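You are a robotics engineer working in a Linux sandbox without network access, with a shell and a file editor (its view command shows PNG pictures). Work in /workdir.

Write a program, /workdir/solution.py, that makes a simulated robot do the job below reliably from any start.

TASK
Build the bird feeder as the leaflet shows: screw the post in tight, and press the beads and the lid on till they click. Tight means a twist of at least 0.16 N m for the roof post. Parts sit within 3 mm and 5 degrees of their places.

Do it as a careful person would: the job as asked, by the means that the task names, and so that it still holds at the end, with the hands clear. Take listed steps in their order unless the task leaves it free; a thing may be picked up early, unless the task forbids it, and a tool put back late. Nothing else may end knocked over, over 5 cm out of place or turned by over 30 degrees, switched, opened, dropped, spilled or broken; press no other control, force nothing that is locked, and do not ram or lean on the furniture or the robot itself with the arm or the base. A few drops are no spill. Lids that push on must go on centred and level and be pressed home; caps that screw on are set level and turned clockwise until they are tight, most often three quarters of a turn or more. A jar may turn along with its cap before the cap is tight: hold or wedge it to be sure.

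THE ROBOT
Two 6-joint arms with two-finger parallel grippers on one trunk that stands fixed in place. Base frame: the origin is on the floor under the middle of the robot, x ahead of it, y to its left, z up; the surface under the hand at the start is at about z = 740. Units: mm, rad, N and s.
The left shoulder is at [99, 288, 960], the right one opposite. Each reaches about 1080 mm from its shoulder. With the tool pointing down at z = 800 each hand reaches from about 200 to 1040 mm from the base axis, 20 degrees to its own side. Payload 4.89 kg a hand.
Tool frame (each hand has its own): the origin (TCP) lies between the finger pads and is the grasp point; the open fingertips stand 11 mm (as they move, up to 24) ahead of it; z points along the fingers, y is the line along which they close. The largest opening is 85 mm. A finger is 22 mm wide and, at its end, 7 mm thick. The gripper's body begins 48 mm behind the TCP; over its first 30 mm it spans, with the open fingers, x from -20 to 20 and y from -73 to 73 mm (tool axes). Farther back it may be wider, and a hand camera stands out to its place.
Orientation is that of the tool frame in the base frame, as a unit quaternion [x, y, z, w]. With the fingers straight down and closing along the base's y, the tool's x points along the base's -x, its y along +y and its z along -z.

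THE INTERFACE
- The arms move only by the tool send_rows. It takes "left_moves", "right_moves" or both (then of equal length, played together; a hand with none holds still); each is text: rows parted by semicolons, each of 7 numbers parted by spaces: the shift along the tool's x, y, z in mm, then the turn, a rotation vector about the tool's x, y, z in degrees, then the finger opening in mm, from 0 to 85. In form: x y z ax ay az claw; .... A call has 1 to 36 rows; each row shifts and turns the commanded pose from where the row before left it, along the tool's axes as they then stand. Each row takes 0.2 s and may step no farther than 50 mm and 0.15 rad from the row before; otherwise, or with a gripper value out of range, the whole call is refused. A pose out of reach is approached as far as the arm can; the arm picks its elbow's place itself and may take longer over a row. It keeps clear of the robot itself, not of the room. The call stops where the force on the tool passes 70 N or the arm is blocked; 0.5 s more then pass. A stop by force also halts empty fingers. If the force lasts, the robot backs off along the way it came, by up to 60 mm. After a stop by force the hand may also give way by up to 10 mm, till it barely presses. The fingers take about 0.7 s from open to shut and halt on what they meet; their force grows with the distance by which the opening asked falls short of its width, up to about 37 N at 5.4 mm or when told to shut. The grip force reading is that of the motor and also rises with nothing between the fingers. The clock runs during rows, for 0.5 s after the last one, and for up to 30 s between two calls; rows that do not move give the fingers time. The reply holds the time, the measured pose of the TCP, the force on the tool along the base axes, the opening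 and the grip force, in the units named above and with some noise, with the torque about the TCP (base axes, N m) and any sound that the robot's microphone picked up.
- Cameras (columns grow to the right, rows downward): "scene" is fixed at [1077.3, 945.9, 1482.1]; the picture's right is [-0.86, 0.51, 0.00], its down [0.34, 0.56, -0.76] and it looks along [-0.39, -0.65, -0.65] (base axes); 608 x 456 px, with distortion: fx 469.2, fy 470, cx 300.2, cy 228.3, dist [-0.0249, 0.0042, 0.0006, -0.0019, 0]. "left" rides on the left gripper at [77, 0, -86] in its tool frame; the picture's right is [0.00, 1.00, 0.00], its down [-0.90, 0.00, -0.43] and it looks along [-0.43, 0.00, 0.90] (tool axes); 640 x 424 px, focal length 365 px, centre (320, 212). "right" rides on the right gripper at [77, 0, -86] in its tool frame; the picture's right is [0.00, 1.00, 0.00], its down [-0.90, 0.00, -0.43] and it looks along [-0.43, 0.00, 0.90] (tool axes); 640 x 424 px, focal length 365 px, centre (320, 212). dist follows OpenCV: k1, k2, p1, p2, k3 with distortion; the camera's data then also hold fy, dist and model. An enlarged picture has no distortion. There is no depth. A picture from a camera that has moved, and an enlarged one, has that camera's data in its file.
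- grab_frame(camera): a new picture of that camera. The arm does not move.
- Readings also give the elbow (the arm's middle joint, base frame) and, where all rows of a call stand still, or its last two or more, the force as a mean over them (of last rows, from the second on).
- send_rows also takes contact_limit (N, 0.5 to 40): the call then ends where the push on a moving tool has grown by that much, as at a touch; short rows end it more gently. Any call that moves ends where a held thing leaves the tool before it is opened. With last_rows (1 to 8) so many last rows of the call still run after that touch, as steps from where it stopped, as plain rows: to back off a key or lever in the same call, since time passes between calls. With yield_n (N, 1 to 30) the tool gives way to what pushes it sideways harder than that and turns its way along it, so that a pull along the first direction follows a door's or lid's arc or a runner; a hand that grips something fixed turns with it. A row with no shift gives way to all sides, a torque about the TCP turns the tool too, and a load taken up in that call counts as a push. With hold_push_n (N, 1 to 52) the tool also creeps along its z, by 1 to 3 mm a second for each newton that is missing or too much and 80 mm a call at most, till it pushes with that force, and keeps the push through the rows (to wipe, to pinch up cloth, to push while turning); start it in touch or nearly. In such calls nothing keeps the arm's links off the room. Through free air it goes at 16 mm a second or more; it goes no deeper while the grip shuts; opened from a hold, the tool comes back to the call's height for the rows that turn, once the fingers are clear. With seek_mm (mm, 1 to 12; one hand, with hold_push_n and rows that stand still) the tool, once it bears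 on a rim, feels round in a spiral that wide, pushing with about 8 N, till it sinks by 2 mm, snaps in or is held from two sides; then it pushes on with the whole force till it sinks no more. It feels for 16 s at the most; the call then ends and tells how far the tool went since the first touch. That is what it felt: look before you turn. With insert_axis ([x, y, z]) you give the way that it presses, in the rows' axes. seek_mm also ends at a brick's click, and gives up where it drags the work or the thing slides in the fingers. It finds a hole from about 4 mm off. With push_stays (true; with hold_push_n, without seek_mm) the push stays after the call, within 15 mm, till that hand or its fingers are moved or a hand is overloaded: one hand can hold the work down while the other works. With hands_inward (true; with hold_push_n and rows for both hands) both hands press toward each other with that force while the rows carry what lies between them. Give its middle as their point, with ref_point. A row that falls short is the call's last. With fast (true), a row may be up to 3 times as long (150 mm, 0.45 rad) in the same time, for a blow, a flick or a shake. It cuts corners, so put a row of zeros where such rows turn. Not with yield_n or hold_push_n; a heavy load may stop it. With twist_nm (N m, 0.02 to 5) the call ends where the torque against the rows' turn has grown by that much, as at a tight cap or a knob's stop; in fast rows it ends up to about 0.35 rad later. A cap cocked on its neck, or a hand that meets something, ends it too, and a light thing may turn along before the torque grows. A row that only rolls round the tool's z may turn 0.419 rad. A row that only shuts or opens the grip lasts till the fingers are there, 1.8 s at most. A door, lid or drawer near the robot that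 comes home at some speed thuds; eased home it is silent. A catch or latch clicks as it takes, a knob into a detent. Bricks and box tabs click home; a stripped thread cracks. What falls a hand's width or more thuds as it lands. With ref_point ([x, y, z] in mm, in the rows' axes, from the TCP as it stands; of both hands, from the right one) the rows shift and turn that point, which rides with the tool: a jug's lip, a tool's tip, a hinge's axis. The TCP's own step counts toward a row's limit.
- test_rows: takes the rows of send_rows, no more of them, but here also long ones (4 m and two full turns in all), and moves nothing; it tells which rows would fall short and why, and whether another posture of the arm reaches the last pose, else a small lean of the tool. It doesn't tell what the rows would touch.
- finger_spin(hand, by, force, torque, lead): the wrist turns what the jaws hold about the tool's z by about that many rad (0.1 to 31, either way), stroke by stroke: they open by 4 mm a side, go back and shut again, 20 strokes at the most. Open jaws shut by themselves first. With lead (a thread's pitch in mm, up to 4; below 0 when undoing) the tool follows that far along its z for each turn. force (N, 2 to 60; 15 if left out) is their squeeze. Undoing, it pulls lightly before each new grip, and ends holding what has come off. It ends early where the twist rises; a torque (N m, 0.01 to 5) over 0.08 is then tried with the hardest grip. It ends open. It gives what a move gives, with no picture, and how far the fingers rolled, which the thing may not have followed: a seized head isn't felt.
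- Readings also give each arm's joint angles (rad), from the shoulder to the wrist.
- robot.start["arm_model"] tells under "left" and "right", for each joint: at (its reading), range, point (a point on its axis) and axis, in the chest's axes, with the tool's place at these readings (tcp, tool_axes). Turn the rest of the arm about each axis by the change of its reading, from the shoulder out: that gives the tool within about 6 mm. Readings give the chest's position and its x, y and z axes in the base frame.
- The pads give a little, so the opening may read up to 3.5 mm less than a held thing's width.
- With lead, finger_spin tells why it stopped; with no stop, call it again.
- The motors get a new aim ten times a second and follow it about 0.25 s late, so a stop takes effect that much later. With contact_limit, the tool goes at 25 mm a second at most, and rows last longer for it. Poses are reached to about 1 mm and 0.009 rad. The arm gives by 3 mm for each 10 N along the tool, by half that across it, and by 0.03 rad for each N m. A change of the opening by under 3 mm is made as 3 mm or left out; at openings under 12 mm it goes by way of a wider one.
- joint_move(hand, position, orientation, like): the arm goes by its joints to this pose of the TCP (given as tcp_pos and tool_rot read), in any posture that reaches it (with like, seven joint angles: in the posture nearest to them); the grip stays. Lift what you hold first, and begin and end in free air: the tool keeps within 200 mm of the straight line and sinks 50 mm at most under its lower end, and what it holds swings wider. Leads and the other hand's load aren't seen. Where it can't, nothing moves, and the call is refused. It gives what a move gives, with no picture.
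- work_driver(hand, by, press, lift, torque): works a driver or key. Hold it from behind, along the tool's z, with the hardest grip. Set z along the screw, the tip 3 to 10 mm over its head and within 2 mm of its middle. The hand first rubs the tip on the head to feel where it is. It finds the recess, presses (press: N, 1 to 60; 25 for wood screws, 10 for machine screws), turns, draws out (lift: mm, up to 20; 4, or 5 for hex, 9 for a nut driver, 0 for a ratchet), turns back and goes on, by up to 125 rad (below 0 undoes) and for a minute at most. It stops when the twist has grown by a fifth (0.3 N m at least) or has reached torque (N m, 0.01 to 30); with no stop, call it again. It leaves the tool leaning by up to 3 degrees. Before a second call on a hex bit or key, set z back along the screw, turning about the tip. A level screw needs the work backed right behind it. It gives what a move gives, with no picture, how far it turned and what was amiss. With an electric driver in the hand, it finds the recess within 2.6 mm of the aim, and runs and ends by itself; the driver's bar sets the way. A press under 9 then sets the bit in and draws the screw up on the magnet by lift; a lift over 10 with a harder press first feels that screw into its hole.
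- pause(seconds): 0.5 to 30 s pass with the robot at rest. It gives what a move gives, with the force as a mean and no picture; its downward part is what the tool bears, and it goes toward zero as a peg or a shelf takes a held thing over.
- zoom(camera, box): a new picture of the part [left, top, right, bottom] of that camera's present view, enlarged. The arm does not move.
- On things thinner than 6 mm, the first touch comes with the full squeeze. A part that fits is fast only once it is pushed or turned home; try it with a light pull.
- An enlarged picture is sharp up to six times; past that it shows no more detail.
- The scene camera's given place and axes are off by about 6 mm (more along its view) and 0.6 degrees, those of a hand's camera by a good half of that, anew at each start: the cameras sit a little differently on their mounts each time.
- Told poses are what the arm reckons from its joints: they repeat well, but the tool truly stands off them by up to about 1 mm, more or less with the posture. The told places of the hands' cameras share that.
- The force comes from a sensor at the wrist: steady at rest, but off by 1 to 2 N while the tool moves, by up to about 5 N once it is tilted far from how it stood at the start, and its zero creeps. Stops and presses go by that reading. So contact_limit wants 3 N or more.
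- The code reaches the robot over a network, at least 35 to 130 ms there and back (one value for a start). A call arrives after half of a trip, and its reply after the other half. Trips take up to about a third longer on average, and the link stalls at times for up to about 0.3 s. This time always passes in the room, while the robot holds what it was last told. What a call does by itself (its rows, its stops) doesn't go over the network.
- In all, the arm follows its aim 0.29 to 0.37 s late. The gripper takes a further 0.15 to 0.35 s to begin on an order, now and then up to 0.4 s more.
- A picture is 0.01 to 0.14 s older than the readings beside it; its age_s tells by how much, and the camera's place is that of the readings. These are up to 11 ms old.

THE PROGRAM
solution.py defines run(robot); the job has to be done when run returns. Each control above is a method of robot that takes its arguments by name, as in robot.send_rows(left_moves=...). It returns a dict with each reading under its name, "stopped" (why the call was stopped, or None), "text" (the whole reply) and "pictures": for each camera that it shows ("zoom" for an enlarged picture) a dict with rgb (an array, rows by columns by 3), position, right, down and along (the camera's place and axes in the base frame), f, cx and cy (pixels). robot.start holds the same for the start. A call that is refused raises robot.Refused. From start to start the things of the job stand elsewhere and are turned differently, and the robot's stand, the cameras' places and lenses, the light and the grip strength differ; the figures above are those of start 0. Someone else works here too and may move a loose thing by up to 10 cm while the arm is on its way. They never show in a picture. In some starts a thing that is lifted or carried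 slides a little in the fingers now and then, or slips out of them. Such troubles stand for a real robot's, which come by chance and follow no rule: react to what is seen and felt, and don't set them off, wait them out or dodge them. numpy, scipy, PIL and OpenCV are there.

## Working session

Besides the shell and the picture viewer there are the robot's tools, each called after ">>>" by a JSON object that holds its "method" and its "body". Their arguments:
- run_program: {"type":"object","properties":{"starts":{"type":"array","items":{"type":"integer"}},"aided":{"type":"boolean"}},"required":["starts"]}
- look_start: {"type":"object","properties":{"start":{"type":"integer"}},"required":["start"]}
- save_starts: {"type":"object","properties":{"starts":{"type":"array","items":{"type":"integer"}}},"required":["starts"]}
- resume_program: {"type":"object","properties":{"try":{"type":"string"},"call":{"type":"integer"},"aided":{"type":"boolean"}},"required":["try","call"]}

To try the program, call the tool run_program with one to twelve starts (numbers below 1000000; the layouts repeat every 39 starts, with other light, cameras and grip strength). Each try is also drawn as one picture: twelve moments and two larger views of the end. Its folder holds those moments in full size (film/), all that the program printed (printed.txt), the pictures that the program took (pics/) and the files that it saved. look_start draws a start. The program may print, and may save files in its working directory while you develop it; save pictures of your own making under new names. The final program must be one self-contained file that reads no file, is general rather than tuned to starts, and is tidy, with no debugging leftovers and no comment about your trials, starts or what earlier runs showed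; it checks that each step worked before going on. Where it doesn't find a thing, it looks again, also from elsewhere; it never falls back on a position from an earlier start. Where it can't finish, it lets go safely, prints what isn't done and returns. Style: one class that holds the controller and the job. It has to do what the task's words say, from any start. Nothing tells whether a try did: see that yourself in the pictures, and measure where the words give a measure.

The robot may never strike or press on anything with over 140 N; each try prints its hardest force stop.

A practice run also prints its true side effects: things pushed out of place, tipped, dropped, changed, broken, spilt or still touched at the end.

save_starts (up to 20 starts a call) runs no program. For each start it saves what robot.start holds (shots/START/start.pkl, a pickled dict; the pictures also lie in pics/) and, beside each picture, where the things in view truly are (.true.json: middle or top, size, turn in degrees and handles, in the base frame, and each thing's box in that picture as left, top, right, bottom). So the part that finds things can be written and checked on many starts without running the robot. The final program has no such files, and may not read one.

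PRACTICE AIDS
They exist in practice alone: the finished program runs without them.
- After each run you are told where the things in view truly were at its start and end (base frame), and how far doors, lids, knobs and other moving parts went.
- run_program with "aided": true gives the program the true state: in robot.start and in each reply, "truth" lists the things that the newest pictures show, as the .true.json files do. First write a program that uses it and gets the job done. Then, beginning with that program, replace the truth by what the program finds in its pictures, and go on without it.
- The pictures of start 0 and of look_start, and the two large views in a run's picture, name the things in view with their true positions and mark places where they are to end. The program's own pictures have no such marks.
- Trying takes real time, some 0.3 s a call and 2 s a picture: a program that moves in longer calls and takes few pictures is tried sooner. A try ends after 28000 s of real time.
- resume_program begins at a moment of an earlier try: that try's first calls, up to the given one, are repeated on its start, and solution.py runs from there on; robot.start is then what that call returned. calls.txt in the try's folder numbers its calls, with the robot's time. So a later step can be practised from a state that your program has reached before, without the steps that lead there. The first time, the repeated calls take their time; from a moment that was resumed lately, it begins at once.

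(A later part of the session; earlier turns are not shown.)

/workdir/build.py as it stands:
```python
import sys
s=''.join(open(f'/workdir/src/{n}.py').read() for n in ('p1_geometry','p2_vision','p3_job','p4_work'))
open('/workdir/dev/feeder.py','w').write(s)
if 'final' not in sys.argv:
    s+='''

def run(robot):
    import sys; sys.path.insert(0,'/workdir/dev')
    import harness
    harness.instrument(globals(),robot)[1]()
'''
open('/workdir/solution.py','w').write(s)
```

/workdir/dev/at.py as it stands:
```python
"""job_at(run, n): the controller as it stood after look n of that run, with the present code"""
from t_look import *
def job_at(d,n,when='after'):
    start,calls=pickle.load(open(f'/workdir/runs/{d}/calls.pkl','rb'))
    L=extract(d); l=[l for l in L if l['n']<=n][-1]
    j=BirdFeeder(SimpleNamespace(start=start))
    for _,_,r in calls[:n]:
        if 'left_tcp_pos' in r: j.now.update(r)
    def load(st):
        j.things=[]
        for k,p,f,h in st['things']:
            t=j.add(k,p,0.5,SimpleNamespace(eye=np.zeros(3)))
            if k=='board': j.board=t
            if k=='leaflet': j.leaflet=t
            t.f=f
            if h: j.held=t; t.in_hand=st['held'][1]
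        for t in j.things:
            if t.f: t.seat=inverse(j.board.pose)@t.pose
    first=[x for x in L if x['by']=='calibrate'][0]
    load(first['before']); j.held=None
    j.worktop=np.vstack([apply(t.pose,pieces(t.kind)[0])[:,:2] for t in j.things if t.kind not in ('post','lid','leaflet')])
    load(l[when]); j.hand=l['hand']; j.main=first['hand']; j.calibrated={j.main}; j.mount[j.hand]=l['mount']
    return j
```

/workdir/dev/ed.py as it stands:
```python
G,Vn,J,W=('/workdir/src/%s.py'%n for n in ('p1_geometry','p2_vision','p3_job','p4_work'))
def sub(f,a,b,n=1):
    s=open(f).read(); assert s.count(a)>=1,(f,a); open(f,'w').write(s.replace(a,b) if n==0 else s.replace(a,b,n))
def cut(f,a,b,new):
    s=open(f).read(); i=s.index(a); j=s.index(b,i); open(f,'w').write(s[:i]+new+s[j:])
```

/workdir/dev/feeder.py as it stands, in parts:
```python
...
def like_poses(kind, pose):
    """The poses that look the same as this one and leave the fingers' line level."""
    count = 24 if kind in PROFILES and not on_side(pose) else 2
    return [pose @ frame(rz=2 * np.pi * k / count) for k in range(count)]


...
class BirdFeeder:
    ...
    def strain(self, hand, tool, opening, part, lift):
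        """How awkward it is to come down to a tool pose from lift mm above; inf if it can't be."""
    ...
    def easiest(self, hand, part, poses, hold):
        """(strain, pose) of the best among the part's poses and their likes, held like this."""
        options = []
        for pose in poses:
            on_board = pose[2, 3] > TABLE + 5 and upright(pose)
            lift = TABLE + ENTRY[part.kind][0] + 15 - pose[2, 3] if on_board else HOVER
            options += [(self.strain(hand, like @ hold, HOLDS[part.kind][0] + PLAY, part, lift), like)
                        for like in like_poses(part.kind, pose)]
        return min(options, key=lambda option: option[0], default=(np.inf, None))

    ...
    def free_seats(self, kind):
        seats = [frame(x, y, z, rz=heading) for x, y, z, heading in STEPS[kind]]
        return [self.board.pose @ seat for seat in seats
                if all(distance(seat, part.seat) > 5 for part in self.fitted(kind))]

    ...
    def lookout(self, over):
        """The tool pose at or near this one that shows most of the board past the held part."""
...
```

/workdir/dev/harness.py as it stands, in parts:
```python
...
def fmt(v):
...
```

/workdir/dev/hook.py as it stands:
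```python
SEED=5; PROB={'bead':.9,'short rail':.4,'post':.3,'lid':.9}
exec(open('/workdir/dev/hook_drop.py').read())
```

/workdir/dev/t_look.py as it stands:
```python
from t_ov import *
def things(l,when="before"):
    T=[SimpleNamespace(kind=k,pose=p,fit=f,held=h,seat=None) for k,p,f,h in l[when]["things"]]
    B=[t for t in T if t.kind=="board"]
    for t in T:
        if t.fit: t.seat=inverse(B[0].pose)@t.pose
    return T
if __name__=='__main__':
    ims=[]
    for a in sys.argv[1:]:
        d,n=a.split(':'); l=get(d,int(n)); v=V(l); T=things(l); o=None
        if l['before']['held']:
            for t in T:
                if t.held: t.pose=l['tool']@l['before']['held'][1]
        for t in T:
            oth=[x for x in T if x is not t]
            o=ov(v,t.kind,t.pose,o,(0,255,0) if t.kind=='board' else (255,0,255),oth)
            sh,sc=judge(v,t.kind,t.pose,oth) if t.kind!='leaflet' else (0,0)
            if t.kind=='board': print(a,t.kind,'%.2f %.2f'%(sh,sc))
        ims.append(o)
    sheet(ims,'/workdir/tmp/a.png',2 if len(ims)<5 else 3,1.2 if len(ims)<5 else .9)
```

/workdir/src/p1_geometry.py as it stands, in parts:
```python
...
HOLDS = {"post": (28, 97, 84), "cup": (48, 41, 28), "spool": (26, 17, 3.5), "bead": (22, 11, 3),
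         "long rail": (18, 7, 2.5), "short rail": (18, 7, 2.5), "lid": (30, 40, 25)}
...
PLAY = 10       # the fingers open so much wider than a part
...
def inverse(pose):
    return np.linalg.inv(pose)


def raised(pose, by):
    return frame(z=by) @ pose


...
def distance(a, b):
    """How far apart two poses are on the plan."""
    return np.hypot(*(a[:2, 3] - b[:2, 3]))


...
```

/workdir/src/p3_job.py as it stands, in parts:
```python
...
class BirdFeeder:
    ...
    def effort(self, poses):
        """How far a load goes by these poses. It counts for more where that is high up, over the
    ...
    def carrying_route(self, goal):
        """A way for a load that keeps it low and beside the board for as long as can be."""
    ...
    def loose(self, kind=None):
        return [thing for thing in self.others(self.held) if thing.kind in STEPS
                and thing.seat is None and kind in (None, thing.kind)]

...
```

View /workdir/tmp/a.png

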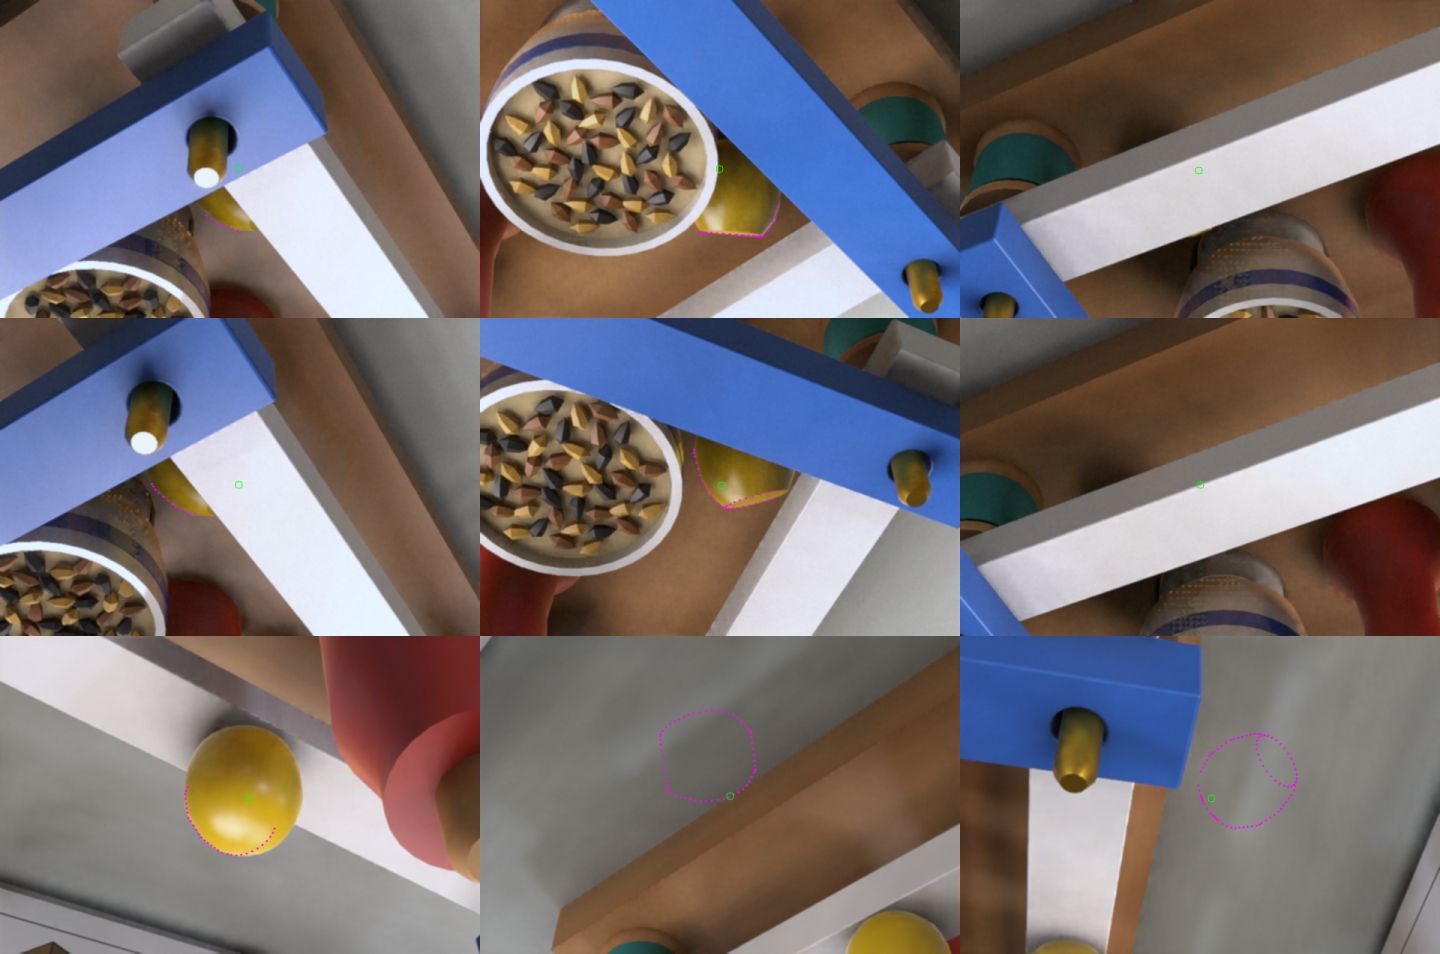

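```bash
cd /workdir/dev; cat t_x.py; grep -n -B1 -A12 ">mount_part bead" ../runs/030_start0/log.txt | grep -E "take_aim|plan" | head -4
```

```text
from at import *
import time
from PIL import Image, ImageDraw
ims=[]
for d in ('021_start1','021_start3','021_start9'):
  start,calls=pickle.load(open(f'/workdir/runs/{d}/calls.pkl','rb'))
  L=extract(d); im=np.full((560,560,3),255,np.uint8); px=lambda p:(int(280-(p[1]-150)*.6),int(330-(p[0]-650)*.6))
  first=True
  for a,b in zip(L,L[1:]):
    if a['by']=='fetch' and b['by']=='measure_hold':
        j=job_at(d,b['n'],'before'); part=j.held
        if first:
            for t in j.things: cv2.polylines(im,[cv2.convexHull(np.array([px(p) for p in apply(t.pose,skin(t.kind))]))],True,(0,0,0))
            first=False
        s=raised(a['tool'],CARRY-HOVER); j.now[j.hand+'_tcp_pos']=s[:3,3]; j.now[j.hand+'_tool_rot']=Rotation.from_matrix(s[:3,:3]).as_quat()
        t=time.time(); w=j.carrying_route(b['tool']); t=time.time()-t
        if w is None: print('none',part.kind); continue
        H=[lowest(part.kind,p@part.in_hand) for p in w]
        print(part.kind,len(w),'%.1fs'%t,'hmax %.0f'%max(H),end=' | ')
        for p,q,h in zip(w,w[1:],H): cv2.line(im,px(p[:3,3]),px(q[:3,3]),(0,160,0) if h<50 else (0,0,255) if h<100 else (255,0,0),1,cv2.LINE_AA)
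  print(); ims.append(im)
sheet(ims,'/workdir/tmp/a.png',3,.9)
j=job_at('023_start16',45); p=j.loose('post')[0]
j.use=lambda h:None
j.travel=lambda g:print('go',harness.fmt(g))
t=time.time(); print(harness.fmt(p),j.nudge(p),time.time()-t)
1166-   >plan left bead<665.7 340.2 740.0 y0.0 t0.0> [4] [21]
1167-   <plan [<665.7 340.2 740.0 y0.0 t0.0>,<-0.0 0.0 27.0 y0.0 t180.0>] #491 (0.6s)
1176-   >take_aim <-85.0 -55.0 70.0 y-90.0 t0.0> 22.00
1304-   >plan left bead<630.7 178.3 797.0 y0.0 t0.0> [4] [21]
```

```bash
cd /workdir/dev; python3 - <<'E'
from at import *
import harness
j=job_at('030_start0',493,'after'); s,calls=pickle.load(open('/workdir/runs/030_start0/calls.pkl','rb'))
j.now.update(calls[495][2]); part=min(j.loose('bead'),key=lambda p:distance(p.pose,j.tool)); j.held=part; part.in_hand=inverse(j.tool)@raised(part.pose,40)
for seat in j.free_seats('bead'):
    st,pose=j.easiest('left',part,[seat],inverse(part.in_hand))
    over=raised(pose@inverse(part.in_hand),22); t=j.lookout(over); w=j.carrying_route(t)
    print(harness.fmt(seat),'%.2f'%st,'lookout',harness.fmt(t),'effort %.0f'%j.effort(w),[p[:3,3].round().astype(int).tolist() for p in w[::3]])
print(harness.fmt(j.board))
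E
```

```text
<744.3 239.0 810.0 y10.6 t0.0> 0.06 lookout <683.5 253.1 858.7 y-4.0 t179.9> effort 614 [[665, 341, 843], [673, 313, 879], [683, 253, 879]]
<577.3 207.7 810.0 y10.6 t0.0> 0.03 lookout <516.4 221.7 928.7 y-4.0 t179.9> effort 1293 [[665, 341, 837], [665, 341, 929], [610, 286, 932], [516, 222, 929], [516, 222, 929]]
<597.6 99.5 810.0 y10.6 t0.0> 0.02 lookout <542.4 128.9 893.7 y-19.0 t179.9> effort 1580 [[635, 345, 828], [546, 357, 894], [511, 283, 894], [440, 191, 894], [508, 150, 894]]
<764.6 130.9 810.0 y10.6 t0.0> 0.21 lookout <722.0 85.2 858.7 y56.0 t179.9> effort 1498 [[665, 341, 807], [733, 328, 808], [793, 310, 807], [793, 310, 843], [786, 271, 879], [754, 158, 879], [722, 85, 879]]
board<670.9 169.3 740.0 y10.6 t0.0>
```

```bash
cd /workdir/dev; rm hook.py; python3 - <<'E'
from ed import *
cut(W,'            options += [(self.strain(hand, like','        return min(options','''            way, opening = distance(pose, part.pose) / 400, HOLDS[part.kind][0] + PLAY
            options += [(way + self.strain(hand, like @ hold, opening, part, lift), like)
                        for like in like_poses(part.kind, pose)]
''')
E
cd ..; python3 build.py; cp -r src tmp/src_031
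```

```text
(no output)
```

>>> {"method": "run_program", "body": {"starts": [0,2,8,11,12,13,14,15,16,17,18,19]}}

```text
start 0: the program ran to its end; ended at 1029 s after 390 calls; force stops 0; side effects: none; picture: runs/031_start0/film.png
truly, at the start (base frame, mm): feeder board middle [702.0, 127.0, 780.0], turned -167.0 degrees; seed cup middle [770.0, 387.0, 763.0], turned -22.0 degrees; seed cup middle [821.0, 440.0, 763.0], turned -36.0 degrees; thread spool middle [641.0, 292.0, 754.0], turned -41.0 degrees; thread spool middle [516.0, 215.0, 754.0], turned 68.0 degrees; thread spool middle [441.0, 200.0, 754.0], turned 45.0 degrees; thread spool middle [337.0, -18.0, 754.0], turned 114.0 degrees; long rail middle [575.0, -10.0, 746.0], turned -42.0 degrees; long rail middle [468.0, 33.0, 746.0], turned 138.0 degrees; short rail middle [520.0, -86.0, 746.0], turned -44.0 degrees; short rail middle [533.0, -202.0, 746.0], turned 131.0 degrees; roof post middle [894.0, 547.0, 754.0], turned 170.0 degrees; wooden bead middle [666.0, 341.0, 751.0], turned -152.0 degrees; wooden bead middle [598.0, 337.0, 751.0], turned 77.0 degrees; wooden bead middle [728.0, 332.0, 751.0], turned 153.0 degrees; wooden bead middle [472.0, 105.0, 751.0], turned 69.0 degrees
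truly, at the end (base frame, mm): feeder board middle [703.0, 127.0, 780.0], turned -167.0 degrees; seed cup middle [658.0, 117.0, 774.0], turned -54.0 degrees; seed cup middle [749.0, 137.0, 774.0], turned 172.0 degrees; thread spool middle [608.0, 162.0, 772.0], turned -88.0 degrees; thread spool middle [633.0, 54.0, 772.0], turned 155.0 degrees; thread spool middle [774.0, 199.0, 772.0], turned -40.0 degrees; thread spool middle [799.0, 92.0, 772.0], turned 96.0 degrees; long rail middle [716.0, 74.0, 792.0], turned 13.0 degrees; long rail middle [692.0, 181.0, 792.0], turned -167.0 degrees; short rail middle [620.0, 108.0, 804.0], turned -77.0 degrees; short rail middle [787.0, 146.0, 804.0], turned 103.0 degrees; roof post middle [703.0, 127.0, 826.0], turned 146.0 degrees; wooden bead middle [608.0, 162.0, 821.0], turned 127.0 degrees; wooden bead middle [798.0, 92.0, 821.0], turned -2.0 degrees; wooden bead middle [774.0, 200.0, 821.0], turned 79.0 degrees; wooden bead middle [633.0, 54.0, 821.0], turned 6.0 degrees
The bird feeder is built.

start 2: the program ran to its end; ended at 929 s after 359 calls; force stops 0; side effects: none; picture: runs/031_start2/film.png
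truly, at the start (base frame, mm): feeder board middle [657.0, 93.0, 780.0], turned -52.0 degrees; seed cup middle [723.0, 384.0, 763.0], turned 130.0 degrees; seed cup middle [889.0, 561.0, 763.0], turned 123.0 degrees; thread spool middle [718.0, 215.0, 754.0], turned 52.0 degrees; thread spool middle [563.0, 308.0, 754.0], turned -107.0 degrees; thread spool middle [453.0, 147.0, 754.0], turned 29.0 degrees; thread spool middle [565.0, -118.0, 754.0], turned -138.0 degrees; long rail middle [582.0, -4.0, 746.0], turned -46.0 degrees; long rail middle [500.0, 21.0, 746.0], turned 138.0 degrees; short rail middle [465.0, -60.0, 746.0], turned -6.0 degrees; short rail middle [581.0, -200.0, 746.0], turned -46.0 degrees; roof post middle [667.0, 258.0, 807.0], turned -111.0 degrees; wooden bead middle [802.0, 218.0, 751.0], turned 168.0 degrees; wooden bead middle [764.0, 298.0, 751.0], turned 54.0 degrees; wooden bead middle [373.0, 91.0, 751.0], turned -139.0 degrees; wooden bead middle [310.0, 2.0, 751.0], turned 110.0 degrees
truly, at the end (base frame, mm): feeder board middle [658.0, 93.0, 780.0], turned -52.0 degrees; seed cup middle [630.0, 130.0, 774.0], turned 92.0 degrees; seed cup middle [687.0, 56.0, 774.0], turned -157.0 degrees; thread spool middle [650.0, 194.0, 772.0], turned -59.0 degrees; thread spool middle [753.0, 59.0, 772.0], turned -90.0 degrees; thread spool middle [563.0, 127.0, 772.0], turned 55.0 degrees; thread spool middle [666.0, -8.0, 772.0], turned -92.0 degrees; long rail middle [614.0, 59.0, 792.0], turned -52.0 degrees; long rail middle [702.0, 127.0, 792.0], turned 127.0 degrees; short rail middle [606.0, 160.0, 804.0], turned 38.0 degrees; short rail middle [710.0, 25.0, 804.0], turned 37.0 degrees; roof post middle [658.0, 93.0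, 826.0], turned -127.0 degrees; wooden bead middle [650.0, 194.0, 821.0], turned -156.0 degrees; wooden bead middle [562.0, 127.0, 821.0], turned -71.0 degrees; wooden bead middle [666.0, -8.0, 821.0], turned -166.0 degrees; pot lid middle [658.0, 93.0, 907.0], turned 73.0 degrees
The bird feeder is built.

start 8: the program ran to its end; ended at 933 s after 366 calls; force stops 0; side effects: none; picture: runs/031_start8/film.png
truly, at the start (base frame, mm): feeder board middle [695.0, 133.0, 780.0], turned -132.0 degrees; seed cup middle [767.0, 392.0, 763.0], turned -82.0 degrees; seed cup middle [841.0, 510.0, 763.0], turned -33.0 degrees; thread spool middle [695.0, 368.0, 754.0], turned 21.0 degrees; thread spool middle [357.0, 56.0, 754.0], turned 173.0 degrees; thread spool middle [459.0, 197.0, 754.0], turned 20.0 degrees; thread spool middle [395.0, 106.0, 754.0], turned -91.0 degrees; long rail middle [407.0, 22.0, 746.0], turned -131.0 degrees; long rail middle [575.0, -45.0, 746.0], turned -49.0 degrees; short rail middle [537.0, -72.0, 746.0], turned -41.0 degrees; short rail middle [508.0, -112.0, 746.0], turned -43.0 degrees; roof post middle [541.0, 166.0, 807.0], turned 135.0 degrees; wooden bead middle [840.0, 98.0, 751.0], turned 42.0 degrees; wooden bead middle [594.0, 191.0, 751.0], turned 151.0 degrees; wooden bead middle [591.0, 280.0, 751.0], turned 102.0 degrees; wooden bead middle [653.0, -18.0, 751.0], turned 48.0 degrees
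truly, at the end (base frame, mm): feeder board middle [695.0, 133.0, 780.0], turned -132.0 degrees; seed cup middle [664.0, 98.0, 774.0], turned -38.0 degrees; thread spool middle [711.0, 233.0, 772.0], turned -50.0 degrees; thread spool middle [598.0, 106.0, 772.0], turned 21.0 degrees; thread spool middle [680.0, 32.0, 772.0], turned -124.0 degrees; long rail middle [655.0, 170.0, 792.0], turned -131.0 degrees; long rail middle [736.0, 96.0, 792.0], turned 48.0 degrees; short rail middle [639.0, 69.0, 804.0], turned -42.0 degrees; short rail middle [752.0, 197.0, 804.0], turned -42.0 degrees; roof post middle [695.0, 133.0, 826.0], turned 143.0 degrees; wooden bead middle [598.0, 106.0, 821.0], turned 155.0 degrees; wooden bead middle [711.0, 233.0, 821.0], turned 62.0 degrees; wooden bead middle [680.0, 33.0, 821.0], turned -40.0 degrees; pot lid middle [695.0, 133.0, 907.0], turned -23.0 degrees
The bird feeder is built.

start 11: the program ran to its end; ended at 975 s after 374 calls; force stops 0; side effects: none; picture: runs/031_start11/film.png
truly, at the start (base frame, mm): feeder board middle [675.0, 161.0, 780.0], turned 17.0 degrees; seed cup middle [717.0, 431.0, 763.0], turned -119.0 degrees; seed cup middle [914.0, 189.0, 763.0], turned 125.0 degrees; thread spool middle [442.0, 71.0, 754.0], turned 73.0 degrees; thread spool middle [387.0, 46.0, 754.0], turned 168.0 degrees; thread spool middle [320.0, 54.0, 754.0], turned -42.0 degrees; thread spool middle [501.0, -207.0, 754.0], turned -110.0 degrees; long rail middle [571.0, 37.0, 746.0], turned -42.0 degrees; long rail middle [552.0, -37.0, 746.0], turned -39.0 degrees; short rail middle [530.0, -92.0, 746.0], turned -45.0 degrees; short rail middle [501.0, -131.0, 746.0], turned -41.0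 degrees; roof post middle [792.0, 324.0, 754.0], turned 19.0 degrees; wooden bead middle [573.0, 299.0, 751.0], turned -132.0 degrees; wooden bead middle [813.0, 460.0, 751.0], turned 22.0 degrees; wooden bead middle [378.0, 142.0, 751.0], turned 49.0 degrees; wooden bead middle [339.0, -11.0, 751.0], turned -59.0 degrees
truly, at the end (base frame, mm): feeder board middle [676.0, 159.0, 780.0], turned 17.0 degrees; seed cup middle [720.0, 172.0, 774.0], turned 93.0 degrees; seed cup middle [632.0, 145.0, 774.0], turned 112.0 degrees; thread spool middle [578.0, 187.0, 772.0], turned 44.0 degrees; thread spool middle [773.0, 130.0, 772.0], turned -71.0 degrees; thread spool middle [741.0, 236.0, 772.0], turned -172.0 degrees; long rail middle [691.0, 106.0, 792.0], turned 17.0 degrees; long rail middle [660.0, 211.0, 792.0], turned 16.0 degrees; short rail middle [594.0, 134.0, 804.0], turned -73.0 degrees; short rail middle [757.0, 184.0, 804.0], turned -73.0 degrees; roof post middle [676.0, 159.0, 826.0], turned 151.0 degrees; wooden bead middle [579.0, 187.0, 821.0], turned 154.0 degrees; wooden bead middle [741.0, 236.0, 821.0], turned -66.0 degrees; wooden bead middle [611.0, 82.0, 821.0], turned 5.0 degrees; wooden bead middle [773.0, 131.0, 821.0], turned -88.0 degrees; pot lid middle [676.0, 159.0, 907.0], turned 128.0 degrees
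The bird feeder is built.

start 12: the program ran to its end; ended at 992 s after 389 calls; force stops 0; side effects: none; picture: runs/031_start12/film.png
truly, at the start (base frame, mm): feeder board middle [682.0, 145.0, 780.0], turned -135.0 degrees; seed cup middle [738.0, 318.0, 763.0], turned 60.0 degrees; seed cup middle [681.0, 429.0, 763.0], turned -10.0 degrees; thread spool middle [610.0, -92.0, 754.0], turned 39.0 degrees; thread spool middle [588.0, 268.0, 754.0], turned -77.0 degrees; thread spool middle [383.0, 136.0, 754.0], turned -178.0 degrees; thread spool middle [517.0, 101.0, 754.0], turned -49.0 degrees; long rail middle [724.0, -1.0, 746.0], turned 58.0 degrees; long rail middle [519.0, 32.0, 746.0], turned -45.0 degrees; short rail middle [534.0, -94.0, 746.0], turned -50.0 degrees; short rail middle [482.0, -173.0, 746.0], turned -45.0 degrees; roof post middle [872.0, 133.0, 754.0], turned -57.0 degrees; wooden bead middle [631.0, 307.0, 751.0], turned -124.0 degrees; wooden bead middle [767.0, 498.0, 751.0], turned -112.0 degrees; wooden bead middle [558.0, 182.0, 751.0], turned -134.0 degrees; wooden bead middle [457.0, -30.0, 751.0], turned -149.0 degrees
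truly, at the end (base frame, mm): feeder board middle [684.0, 144.0, 780.0], turned -136.0 degrees; seed cup middle [717.0, 176.0, 774.0], turned -31.0 degrees; seed cup middle [651.0, 112.0, 774.0], turned -11.0 degrees; thread spool middle [783.0, 164.0, 772.0], turned 37.0 degrees; thread spool middle [585.0, 124.0, 772.0], turned -94.0 degrees; thread spool middle [706.0, 242.0, 772.0], turned 135.0 degrees; thread spool middle [662.0, 45.0, 772.0], turned -127.0 degrees; long rail middle [723.0, 105.0, 792.0], turned 44.0 degrees; long rail middle [646.0, 184.0, 792.0], turned 44.0 degrees; short rail middle [622.0, 85.0, 804.0], turned -45.0 degrees; short rail middle [745.0, 203.0, 804.0], turned -46.0 degrees; roof post middle [684.0, 144.0, 826.0], turned 152.0 degrees; wooden bead middle [707.0, 243.0, 821.0], turned -170.0 degrees; wooden bead middle [783.0, 164.0, 821.0], turned -173.0 degrees; wooden bead middle [585.0, 124.0, 821.0], turned -135.0 degrees; pot lid middle [683.0, 144.0, 908.0], turned 14.0 degrees
The bird feeder is built.

start 13: the program ran to its end; ended at 924 s after 369 calls; force stops 0; side effects: none; picture: runs/031_start13/film.png
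truly, at the start (base frame, mm): feeder board middle [662.0, 190.0, 780.0], turned -133.0 degrees; seed cup middle [767.0, 390.0, 763.0], turned -36.0 degrees; seed cup middle [844.0, 549.0, 763.0], turned 2.0 degrees; thread spool middle [550.0, 299.0, 754.0], turned -33.0 degrees; thread spool middle [305.0, 74.0, 754.0], turned -78.0 degrees; thread spool middle [459.0, 158.0, 754.0], turned -41.0 degrees; thread spool middle [451.0, -18.0, 754.0], turned -6.0 degrees; long rail middle [587.0, 78.0, 746.0], turned -45.0 degrees; long rail middle [792.0, 134.0, 746.0], turned 44.0 degrees; short rail middle [424.0, 120.0, 746.0], turned -53.0 degrees; short rail middle [542.0, -14.0, 746.0], turned -45.0 degrees; roof post middle [685.0, 504.0, 752.0], turned 63.0 degrees; wooden bead middle [765.0, 571.0, 751.0], turned -100.0 degrees; wooden bead middle [630.0, 325.0, 751.0], turned 174.0 degrees; wooden bead middle [572.0, 36.0, 751.0], turned 9.0 degrees; wooden bead middle [595.0, 418.0, 751.0], turned -74.0 degrees
truly, at the end (base frame, mm): feeder board middle [663.0, 190.0, 780.0], turned -133.0 degrees; seed cup middle [695.0, 223.0, 774.0], turned -155.0 degrees; thread spool middle [682.0, 290.0, 772.0], turned -105.0 degrees; thread spool middle [761.0, 214.0, 772.0], turned -76.0 degrees; thread spool middle [564.0, 165.0, 772.0], turned -40.0 degrees; long rail middle [624.0, 228.0, 792.0], turned 47.0 degrees; long rail middle [703.0, 151.0, 792.0], turned 47.0 degrees; short rail middle [721.0, 252.0, 804.0], turned -43.0 degrees; short rail middle [605.0, 127.0, 804.0], turned -44.0 degrees; roof post middle [663.0, 190.0, 826.0], turned 114.0 degrees; wooden bead middle [761.0, 214.0, 821.0], turned -173.0 degrees; wooden bead middle [681.0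, 289.0, 821.0], turned 160.0 degrees; wooden bead middle [565.0, 165.0, 821.0], turned -133.0 degrees; pot lid middle [663.0, 190.0, 907.0], turned -98.0 degrees
The bird feeder is built.

start 14: the program ran to its end; ended at 2171 s after 923 calls; force stops 0; side effects: none; picture: runs/031_start14/film.png
truly, at the start (base frame, mm): feeder board middle [894.0, -122.0, 780.0], turned -82.0 degrees; seed cup middle [648.0, -12.0, 763.0], turned -177.0 degrees; seed cup middle [695.0, 81.0, 763.0], turned -58.0 degrees; thread spool middle [741.0, -206.0, 754.0], turned -47.0 degrees; thread spool middle [887.0, -462.0, 754.0], turned 120.0 degrees; thread spool middle [740.0, -137.0, 754.0], turned 98.0 degrees; thread spool middle [823.0, -447.0, 754.0], turned 89.0 degrees; long rail middle [661.0, -314.0, 746.0], turned 91.0 degrees; long rail middle [908.0, -338.0, 746.0], turned -7.0 degrees; short rail middle [942.0, -398.0, 746.0], turned -4.0 degrees; short rail middle [988.0, -475.0, 746.0], turned -27.0 degrees; roof post middle [742.0, 190.0, 754.0], turned 63.0 degrees; wooden bead middle [783.0, 294.0, 751.0], turned 73.0 degrees; wooden bead middle [734.0, -338.0, 751.0], turned 24.0 degrees; wooden bead middle [769.0, -422.0, 751.0], turned 31.0 degrees; wooden bead middle [688.0, -160.0, 751.0], turned 154.0 degrees
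truly, at the end (base frame, mm): feeder board middle [839.0, -80.0, 780.0], turned -85.0 degrees; seed cup middle [836.0, -34.0, 774.0], turned 96.0 degrees; seed cup middle [843.0, -127.0, 774.0], turned -22.0 degrees; thread spool middle [777.0, 0.0, 772.0], turned -91.0 degrees; thread spool middle [792.0, -170.0, 772.0], turned 170.0 degrees; thread spool middle [902.0, -161.0, 772.0], turned 92.0 degrees; thread spool middle [887.0, 9.0, 772.0], turned 133.0 degrees; long rail middle [895.0, -76.0, 792.0], turned 95.0 degrees; long rail middle [785.0, -85.0, 792.0], turned 95.0 degrees; short rail middle [846.0, -165.0, 804.0], turned 5.0 degrees; short rail middle [832.0, 4.0, 804.0], turned 5.0 degrees; roof post middle [839.0, -80.0, 826.0], turned 156.0 degrees; wooden bead middle [777.0, 0.0, 821.0], turned 12.0 degrees; wooden bead middle [887.0, 9.0, 821.0], turned 24.0 degrees; wooden bead middle [902.0, -160.0, 821.0], turned 50.0 degrees; wooden bead middle [792.0, -170.0, 821.0], turned 149.0 degrees
The bird feeder is built.

start 15: the program ran to its end; ended at 1169 s after 431 calls; force stops 0; side effects: none; picture: runs/031_start15/film.png
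truly, at the start (base frame, mm): feeder board middle [788.0, 256.0, 780.0], turned -34.0 degrees; seed cup middle [885.0, 511.0, 763.0], turned 119.0 degrees; seed cup middle [956.0, 599.0, 763.0], turned 132.0 degrees; thread spool middle [638.0, 166.0, 754.0], turned -104.0 degrees; thread spool middle [529.0, -2.0, 754.0], turned -180.0 degrees; thread spool middle [547.0, -76.0, 754.0], turned -51.0 degrees; thread spool middle [392.0, 53.0, 754.0], turned 154.0 degrees; long rail middle [631.0, 78.0, 746.0], turned -46.0 degrees; long rail middle [704.0, -49.0, 746.0], turned -45.0 degrees; short rail middle [563.0, 84.0, 746.0], turned 130.0 degrees; short rail middle [634.0, -56.0, 746.0], turned -51.0 degrees; roof post middle [739.0, 434.0, 807.0], turned 130.0 degrees; wooden bead middle [824.0, 426.0, 751.0], turned 131.0 degrees; wooden bead middle [683.0, 140.0, 751.0], turned -72.0 degrees; wooden bead middle [436.0, 25.0, 751.0], turned -172.0 degrees; wooden bead middle [423.0, 122.0, 751.0], turned -13.0 degrees
truly, at the end (base frame, mm): feeder board middle [788.0, 255.0, 780.0], turned -34.0 degrees; seed cup middle [750.0, 282.0, 774.0], turned 100.0 degrees; seed cup middle [826.0, 228.0, 774.0], turned -122.0 degrees; thread spool middle [687.0, 257.0, 772.0], turned -63.0 degrees; thread spool middle [889.0, 252.0, 772.0], turned -117.0 degrees; thread spool middle [826.0, 161.0, 772.0], turned 63.0 degrees; thread spool middle [748.0, 348.0, 772.0], turned 90.0 degrees; long rail middle [756.0, 210.0, 792.0], turned -34.0 degrees; long rail middle [819.0, 300.0, 792.0], turned -34.0 degrees; short rail middle [718.0, 303.0, 804.0], turned -125.0 degrees; short rail middle [858.0, 206.0, 804.0], turned 56.0 degrees; roof post middle [788.0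, 255.0, 826.0], turned 120.0 degrees; wooden bead middle [749.0, 348.0, 821.0], turned 171.0 degrees; wooden bead middle [686.0, 258.0, 821.0], turned -1.0 degrees; wooden bead middle [889.0, 252.0, 821.0], turned -87.0 degrees; wooden bead middle [827.0, 161.0, 821.0], turned 73.0 degrees
The bird feeder is built.

start 16: the program ran to its end; ended at 1044 s after 389 calls; force stops 0; side effects: none; picture: runs/031_start16/film.png
truly, at the start (base frame, mm): feeder board middle [685.0, 221.0, 780.0], turned -137.0 degrees; seed cup middle [782.0, 444.0, 763.0], turned -89.0 degrees; seed cup middle [675.0, 467.0, 763.0], turned -63.0 degrees; thread spool middle [414.0, 56.0, 754.0], turned -139.0 degrees; thread spool middle [541.0, 359.0, 754.0], turned -56.0 degrees; thread spool middle [467.0, 195.0, 754.0], turned 163.0 degrees; thread spool middle [625.0, -143.0, 754.0], turned 62.0 degrees; long rail middle [594.0, 85.0, 746.0], turned -55.0 degrees; long rail middle [558.0, 36.0, 746.0], turned -48.0 degrees; short rail middle [513.0, -6.0, 746.0], turned 121.0 degrees; short rail middle [312.0, 125.0, 746.0], turned -145.0 degrees; roof post middle [560.0, 302.0, 754.0], turned 124.0 degrees; wooden bead middle [881.0, 640.0, 751.0], turned -79.0 degrees; wooden bead middle [656.0, 348.0, 751.0], turned 44.0 degrees; wooden bead middle [468.0, 129.0, 751.0], turned 135.0 degrees; wooden bead middle [755.0, 353.0, 751.0], turned 114.0 degrees
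truly, at the end (base frame, mm): feeder board middle [678.0, 219.0, 780.0], turned -137.0 degrees; seed cup middle [644.0, 188.0, 774.0], turned -91.0 degrees; seed cup middle [711.0, 252.0, 774.0], turned 175.0 degrees; thread spool middle [702.0, 318.0, 772.0], turned 171.0 degrees; thread spool middle [577.0, 202.0, 772.0], turned -84.0 degrees; thread spool middle [776.0, 237.0, 772.0], turned 93.0 degrees; long rail middle [715.0, 179.0, 792.0], turned 43.0 degrees; long rail middle [639.0, 260.0, 792.0], turned 43.0 degrees; short rail middle [614.0, 162.0, 804.0], turned 133.0 degrees; short rail middle [739.0, 278.0, 804.0], turned 133.0 degrees; roof post middle [678.0, 219.0, 826.0], turned 165.0 degrees; wooden bead middle [653.0, 121.0, 821.0], turned -155.0 degrees; wooden bead middle [702.0, 318.0, 821.0], turned 27.0 degrees; wooden bead middle [578.0, 202.0, 821.0], turned 103.0 degrees; wooden bead middle [777.0, 237.0, 821.0], turned 23.0 degrees; pot lid middle [678.0, 219.0, 908.0], turned 27.0 degrees
The bird feeder is built.

start 17: the program ran to its end; ended at 905 s after 352 calls; force stops 0; side effects: none; picture: runs/031_start17/film.png
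truly, at the start (base frame, mm): feeder board middle [753.0, 216.0, 780.0], turned -135.0 degrees; seed cup middle [790.0, 393.0, 763.0], turned 124.0 degrees; seed cup middle [852.0, 487.0, 763.0], turned 142.0 degrees; thread spool middle [410.0, 50.0, 754.0], turned -151.0 degrees; thread spool middle [637.0, 280.0, 754.0], turned 9.0 degrees; thread spool middle [464.0, 98.0, 754.0], turned -111.0 degrees; thread spool middle [540.0, 195.0, 754.0], turned -85.0 degrees; long rail middle [645.0, 109.0, 746.0], turned -32.0 degrees; long rail middle [598.0, 66.0, 746.0], turned -46.0 degrees; short rail middle [719.0, -98.0, 746.0], turned 146.0 degrees; short rail middle [552.0, 9.0, 746.0], turned 166.0 degrees; roof post middle [712.0, 432.0, 807.0], turned 171.0 degrees; wooden bead middle [552.0, 261.0, 751.0], turned -52.0 degrees; wooden bead middle [827.0, 127.0, 751.0], turned -33.0 degrees; wooden bead middle [618.0, 353.0, 751.0], turned 162.0 degrees; wooden bead middle [481.0, 241.0, 751.0], turned -179.0 degrees
truly, at the end (base frame, mm): feeder board middle [754.0, 215.0, 780.0], turned -135.0 degrees; seed cup middle [722.0, 182.0, 774.0], turned 154.0 degrees; thread spool middle [655.0, 194.0, 772.0], turned -5.0 degrees; thread spool middle [775.0, 315.0, 772.0], turned -156.0 degrees; thread spool middle [733.0, 116.0, 772.0], turned -127.0 degrees; long rail middle [716.0, 254.0, 792.0], turned 45.0 degrees; long rail middle [793.0, 175.0, 792.0], turned 45.0 degrees; short rail middle [814.0, 275.0, 804.0], turned 135.0 degrees; short rail middle [694.0, 155.0, 804.0], turned 135.0 degrees; roof post middle [754.0, 215.0, 826.0], turned 163.0 degrees; wooden bead middle [776.0, 314.0, 821.0], turned -98.0 degrees; wooden bead middle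 [733.0, 116.0, 821.0], turned -63.0 degrees; wooden bead middle [655.0, 194.0, 821.0], turned 117.0 degrees; wooden bead middle [853.0, 236.0, 821.0], turned 137.0 degrees; pot lid middle [754.0, 215.0, 908.0], turned -134.0 degrees
The bird feeder is built.

start 18: the program ran to its end; ended at 1170 s after 437 calls; force stops 0; side effects: none; picture: runs/031_start18/film.png
truly, at the start (base frame, mm): feeder board middle [645.0, 201.0, 780.0], turned -38.0 degrees; seed cup middle [833.0, 525.0, 763.0], turned -133.0 degrees; seed cup middle [932.0, 613.0, 763.0], turned 58.0 degrees; thread spool middle [578.0, -172.0, 754.0], turned -93.0 degrees; thread spool middle [533.0, -90.0, 754.0], turned 127.0 degrees; thread spool middle [415.0, 49.0, 754.0], turned -41.0 degrees; thread spool middle [285.0, 85.0, 754.0], turned -38.0 degrees; long rail middle [556.0, 93.0, 746.0], turned -46.0 degrees; long rail middle [398.0, 177.0, 746.0], turned 37.0 degrees; short rail middle [798.0, 133.0, 746.0], turned 43.0 degrees; short rail middle [493.0, 33.0, 746.0], turned -40.0 degrees; roof post middle [748.0, 372.0, 754.0], turned 146.0 degrees; wooden bead middle [697.0, 424.0, 751.0], turned -121.0 degrees; wooden bead middle [633.0, 400.0, 751.0], turned 26.0 degrees; wooden bead middle [474.0, 122.0, 751.0], turned 128.0 degrees; wooden bead middle [652.0, 476.0, 751.0], turned 138.0 degrees
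truly, at the end (base frame, mm): feeder board middle [646.0, 201.0, 780.0], turned -38.0 degrees; seed cup middle [610.0, 230.0, 774.0], turned -72.0 degrees; seed cup middle [682.0, 173.0, 774.0], turned 156.0 degrees; thread spool middle [747.0, 192.0, 772.0], turned -31.0 degrees; thread spool middle [546.0, 210.0, 772.0], turned -45.0 degrees; thread spool middle [612.0, 297.0, 772.0], turned -107.0 degrees; long rail middle [612.0, 157.0, 792.0], turned -38.0 degrees; long rail middle [679.0, 246.0, 792.0], turned -38.0 degrees; short rail middle [713.0, 150.0, 804.0], turned 52.0 degrees; short rail middle [579.0, 254.0, 804.0], turned 52.0 degrees; roof post middle [646.0, 201.0, 826.0], turned 155.0 degrees; wooden bead middle [747.0, 193.0, 821.0], turned -84.0 degrees; wooden bead middle [612.0, 297.0, 821.0], turned 65.0 degrees; wooden bead middle [545.0, 210.0, 821.0], turned -162.0 degrees; wooden bead middle [679.0, 106.0, 821.0], turned 175.0 degrees; pot lid middle [646.0, 201.0, 907.0], turned -146.0 degrees
The bird feeder is built.

start 19: the program ran to its end; ended at 1335 s after 508 calls; force stops 0; side effects: none; picture: runs/031_start19/film.png
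truly, at the start (base frame, mm): feeder board middle [728.0, 255.0, 780.0], turned -136.0 degrees; seed cup middle [891.0, 654.0, 763.0], turned 122.0 degrees; seed cup middle [706.0, 444.0, 763.0], turned 41.0 degrees; thread spool middle [452.0, 184.0, 754.0], turned -16.0 degrees; thread spool middle [595.0, 275.0, 754.0], turned -111.0 degrees; thread spool middle [504.0, 74.0, 754.0], turned 11.0 degrees; thread spool middle [388.0, 224.0, 754.0], turned -71.0 degrees; long rail middle [596.0, 140.0, 746.0], turned -56.0 degrees; long rail middle [583.0, 74.0, 746.0], turned -45.0 degrees; short rail middle [536.0, -27.0, 746.0], turned -40.0 degrees; short rail middle [463.0, -36.0, 746.0], turned -37.0 degrees; roof post middle [817.0, 567.0, 754.0], turned -11.0 degrees; wooden bead middle [862.0, 231.0, 751.0], turned 48.0 degrees; wooden bead middle [519.0, 273.0, 751.0], turned 3.0 degrees; wooden bead middle [633.0, 436.0, 751.0], turned 0.0 degrees; wooden bead middle [456.0, 108.0, 751.0], turned 14.0 degrees
truly, at the end (base frame, mm): feeder board middle [728.0, 255.0, 780.0], turned -136.0 degrees; seed cup middle [695.0, 223.0, 774.0], turned -47.0 degrees; thread spool middle [706.0, 156.0, 772.0], turned -173.0 degrees; thread spool middle [630.0, 235.0, 772.0], turned -97.0 degrees; thread spool middle [751.0, 355.0, 772.0], turned -132.0 degrees; long rail middle [691.0, 295.0, 792.0], turned 45.0 degrees; long rail middle [768.0, 216.0, 792.0], turned 45.0 degrees; short rail middle [668.0, 196.0, 804.0], turned -46.0 degrees; short rail middle [790.0, 315.0, 804.0], turned -46.0 degrees; roof post middle [728.0, 255.0, 826.0], turned 158.0 degrees; wooden bead middle [629.0, 235.0, 821.0], turned -43.0 degrees; wooden bead middle [751.0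, 354.0, 821.0], turned -61.0 degrees; wooden bead middle [706.0, 157.0, 821.0], turned -2.0 degrees; pot lid middle [729.0, 255.0, 908.0], turned 102.0 degrees
The bird feeder is built.
```

```bash
cd /workdir; python3 dev/summ.py 031
```

```text
031_start0 END cpu 114 | rearr post#31; fetch=None post#31; fetch=None post#31; rearr post#44; screw#119 T0.28 True; measure_hold=False bead#351 | The bird feeder is built.
031_start11 END cpu 83 | rearr post#25; screw#103 T0.26 True | The bird feeder is built.
031_start12 END cpu 101 | rearr post#35; screw#108 T0.25 True; measure_hold=False bead#266; measure_hold=False bead#269; measure_hold=False bead#272 | The bird feeder is built.
031_start13 END cpu 98 | rearr post#27; screw#101 T0.27 True | The bird feeder is built.
031_start14 END cpu 303 | calibrate=False #18; rearr post#32; fetch=None post#32; fetch=None post#32; rearr post#48; screw#136 T0.27 True; measure_hold=False spool#180; measure_hold=False spool#183; measure_hold=False spool#186; measure_hold=False spool#189; take_aim=False spool#190; set_on=None spool#190; measure_hold=False spool#192; measure_hold=False spool#208; measure_hold=False spool#211; measure_hold=False spool#214; measure_hold=False spool#217; take_aim=False spool#218; set_on=None spool#218; DROP spool#234; fetch=False spool#236; measure_hold=False spool#251; measure_hold=False spool#254; measure_hold=False spool#257; measure_hold=False spool#260; take_aim=False spool#261; set_on=None spool#261; measure_hold=False spool#264; measure_hold=False spool#284; measure_hold=False spool#287; measure_hold=False spool#290; measure_hold=False spool#293; take_aim=False spool#294; set_on=None spool#294; measure_hold=False spool#316; measure_hold=False spool#381; measure_hold=False bead#457; measure_hold=False bead#460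; measure_hold=False bead#463; measure_hold=False bead#466; take_aim=False bead#467; set_on=None bead#467; measure_hold=False bead#482; measure_hold=False bead#485; measure_hold=False bead#488; measure_hold=False bead#491; take_aim=False bead#492; set_on=None bead#492; measure_hold=False bead#495; measure_hold=False bead#515; measure_hold=False bead#518; measure_hold=False bead#521; measure_hold=False bead#524; take_aim=False bead#525; set_on=None bead#525; measure_hold=False bead#528; measure_hold=False bead#545; measure_hold=False bead#548; seek bead#556[3.5,2.7,-9.0]; measure_hold=False bead#579; measure_hold=False bead#582; measure_hold=False bead#585; measure_hold=False bead#588; take_aim=False bead#589; set_on=None bead#589; measure_hold=False bead#613; measure_hold=False bead#616; measure_hold=False bead#652; measure_hold=False bead#655; measure_hold=False bead#658; measure_hold=False bead#661; take_aim=False bead#662; set_on=None bead#662; measure_hold=False bead#664; measure_hold=False bead#683; measure_hold=False bead#686; measure_hold=False bead#689; measure_hold=False bead#692; take_aim=False bead#693; set_on=None bead#693; measure_hold=False bead#714; measure_hold=False bead#717; measure_hold=False bead#720; measure_hold=False bead#723; take_aim=False bead#724; set_on=None bead#724; measure_hold=False bead#748; measure_hold=False bead#751; measure_hold=False bead#754; measure_hold=False bead#757; take_aim=False bead#758; set_on=None bead#758; measure_hold=False bead#779; measure_hold=False bead#782; measure_hold=False bead#785; measure_hold=False bead#788; take_aim=False bead#789; set_on=None bead#789; measure_hold=False bead#791; measure_hold=False bead#811; measure_hold=False bead#814; measure_hold=False bead#817; measure_hold=False bead#820; take_aim=False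 bead#821; set_on=None bead#821; measure_hold=False bead#824; measure_hold=False bead#843; measure_hold=False bead#846; measure_hold=False bead#849; measure_hold=False bead#880; seek lid#910[-1.8,2.5,-8.6] | The bird feeder is built.
031_start15 END cpu 140 | take_aim=False post#28; set_on=None post#28; screw#97 T0.28 True; seek spool#157[0.2,0.0,0.0] #157 l t466 n2 {'hold_push_n': 10, 'seek; seek spool#168[0.2,-0.1,0.0] #168 l t500 n2 {'hold_push_n': 10, 'seek; seek spool#179[0.4,0.2,0.0] #179 l t533 n2 {'hold_push_n': 10, 'seek; measure_hold=False spool#182; seek spool#190[-0.1,-0.4,0.0] #190 l t567 n2 {'hold_push_n': 10, 'seek; set_on=None spool#191; seek bead#364[1.0,0.7,-8.2]; DROP lid#401; take_aim=False lid#401; set_on=None lid#401 | The bird feeder is built.
031_start16 END cpu 114 | rearr post#27; screw#103 T0.25 True; DROP spool#153; take_aim=False spool#153; set_on=None spool#153; seek lid#378[1.6,-0.1,-8.9] | The bird feeder is built.
031_start17 END cpu 91 | screw#88 T0.25 True | The bird feeder is built.
031_start18 END cpu 120 | rearr post#31; screw#108 T0.28 True; DROP cup#116; fetch=False cup#118; rearr cup#126; DROP spool#216; fetch=False spool#218; seek bead#379[-1.7,0.0,-9.8] | The bird feeder is built.
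031_start19 END cpu 173 | rearr post#25; screw#105 T0.3 True; DROP cup#113; fetch=False cup#115; rearr cup#123; DROP spool#193; take_aim=False spool#193; set_on=None spool#193; rearr spool#201; fetch=None spool#201; fetch=None spool#201; fetch=None spool#201; fetch=None spool#201; rearr long rail#201; rearr spool#218; fetch=None spool#218; fetch=None spool#218; rearr spool#242 | The bird feeder is built.
031_start2 END cpu 99 | screw#93 T0.3 True; fetch=False spool#141 | The bird feeder is built.
031_start8 END cpu 96 | screw#87 T0.27 True; DROP lid#333; fetch=False lid#335 | The bird feeder is built.
```

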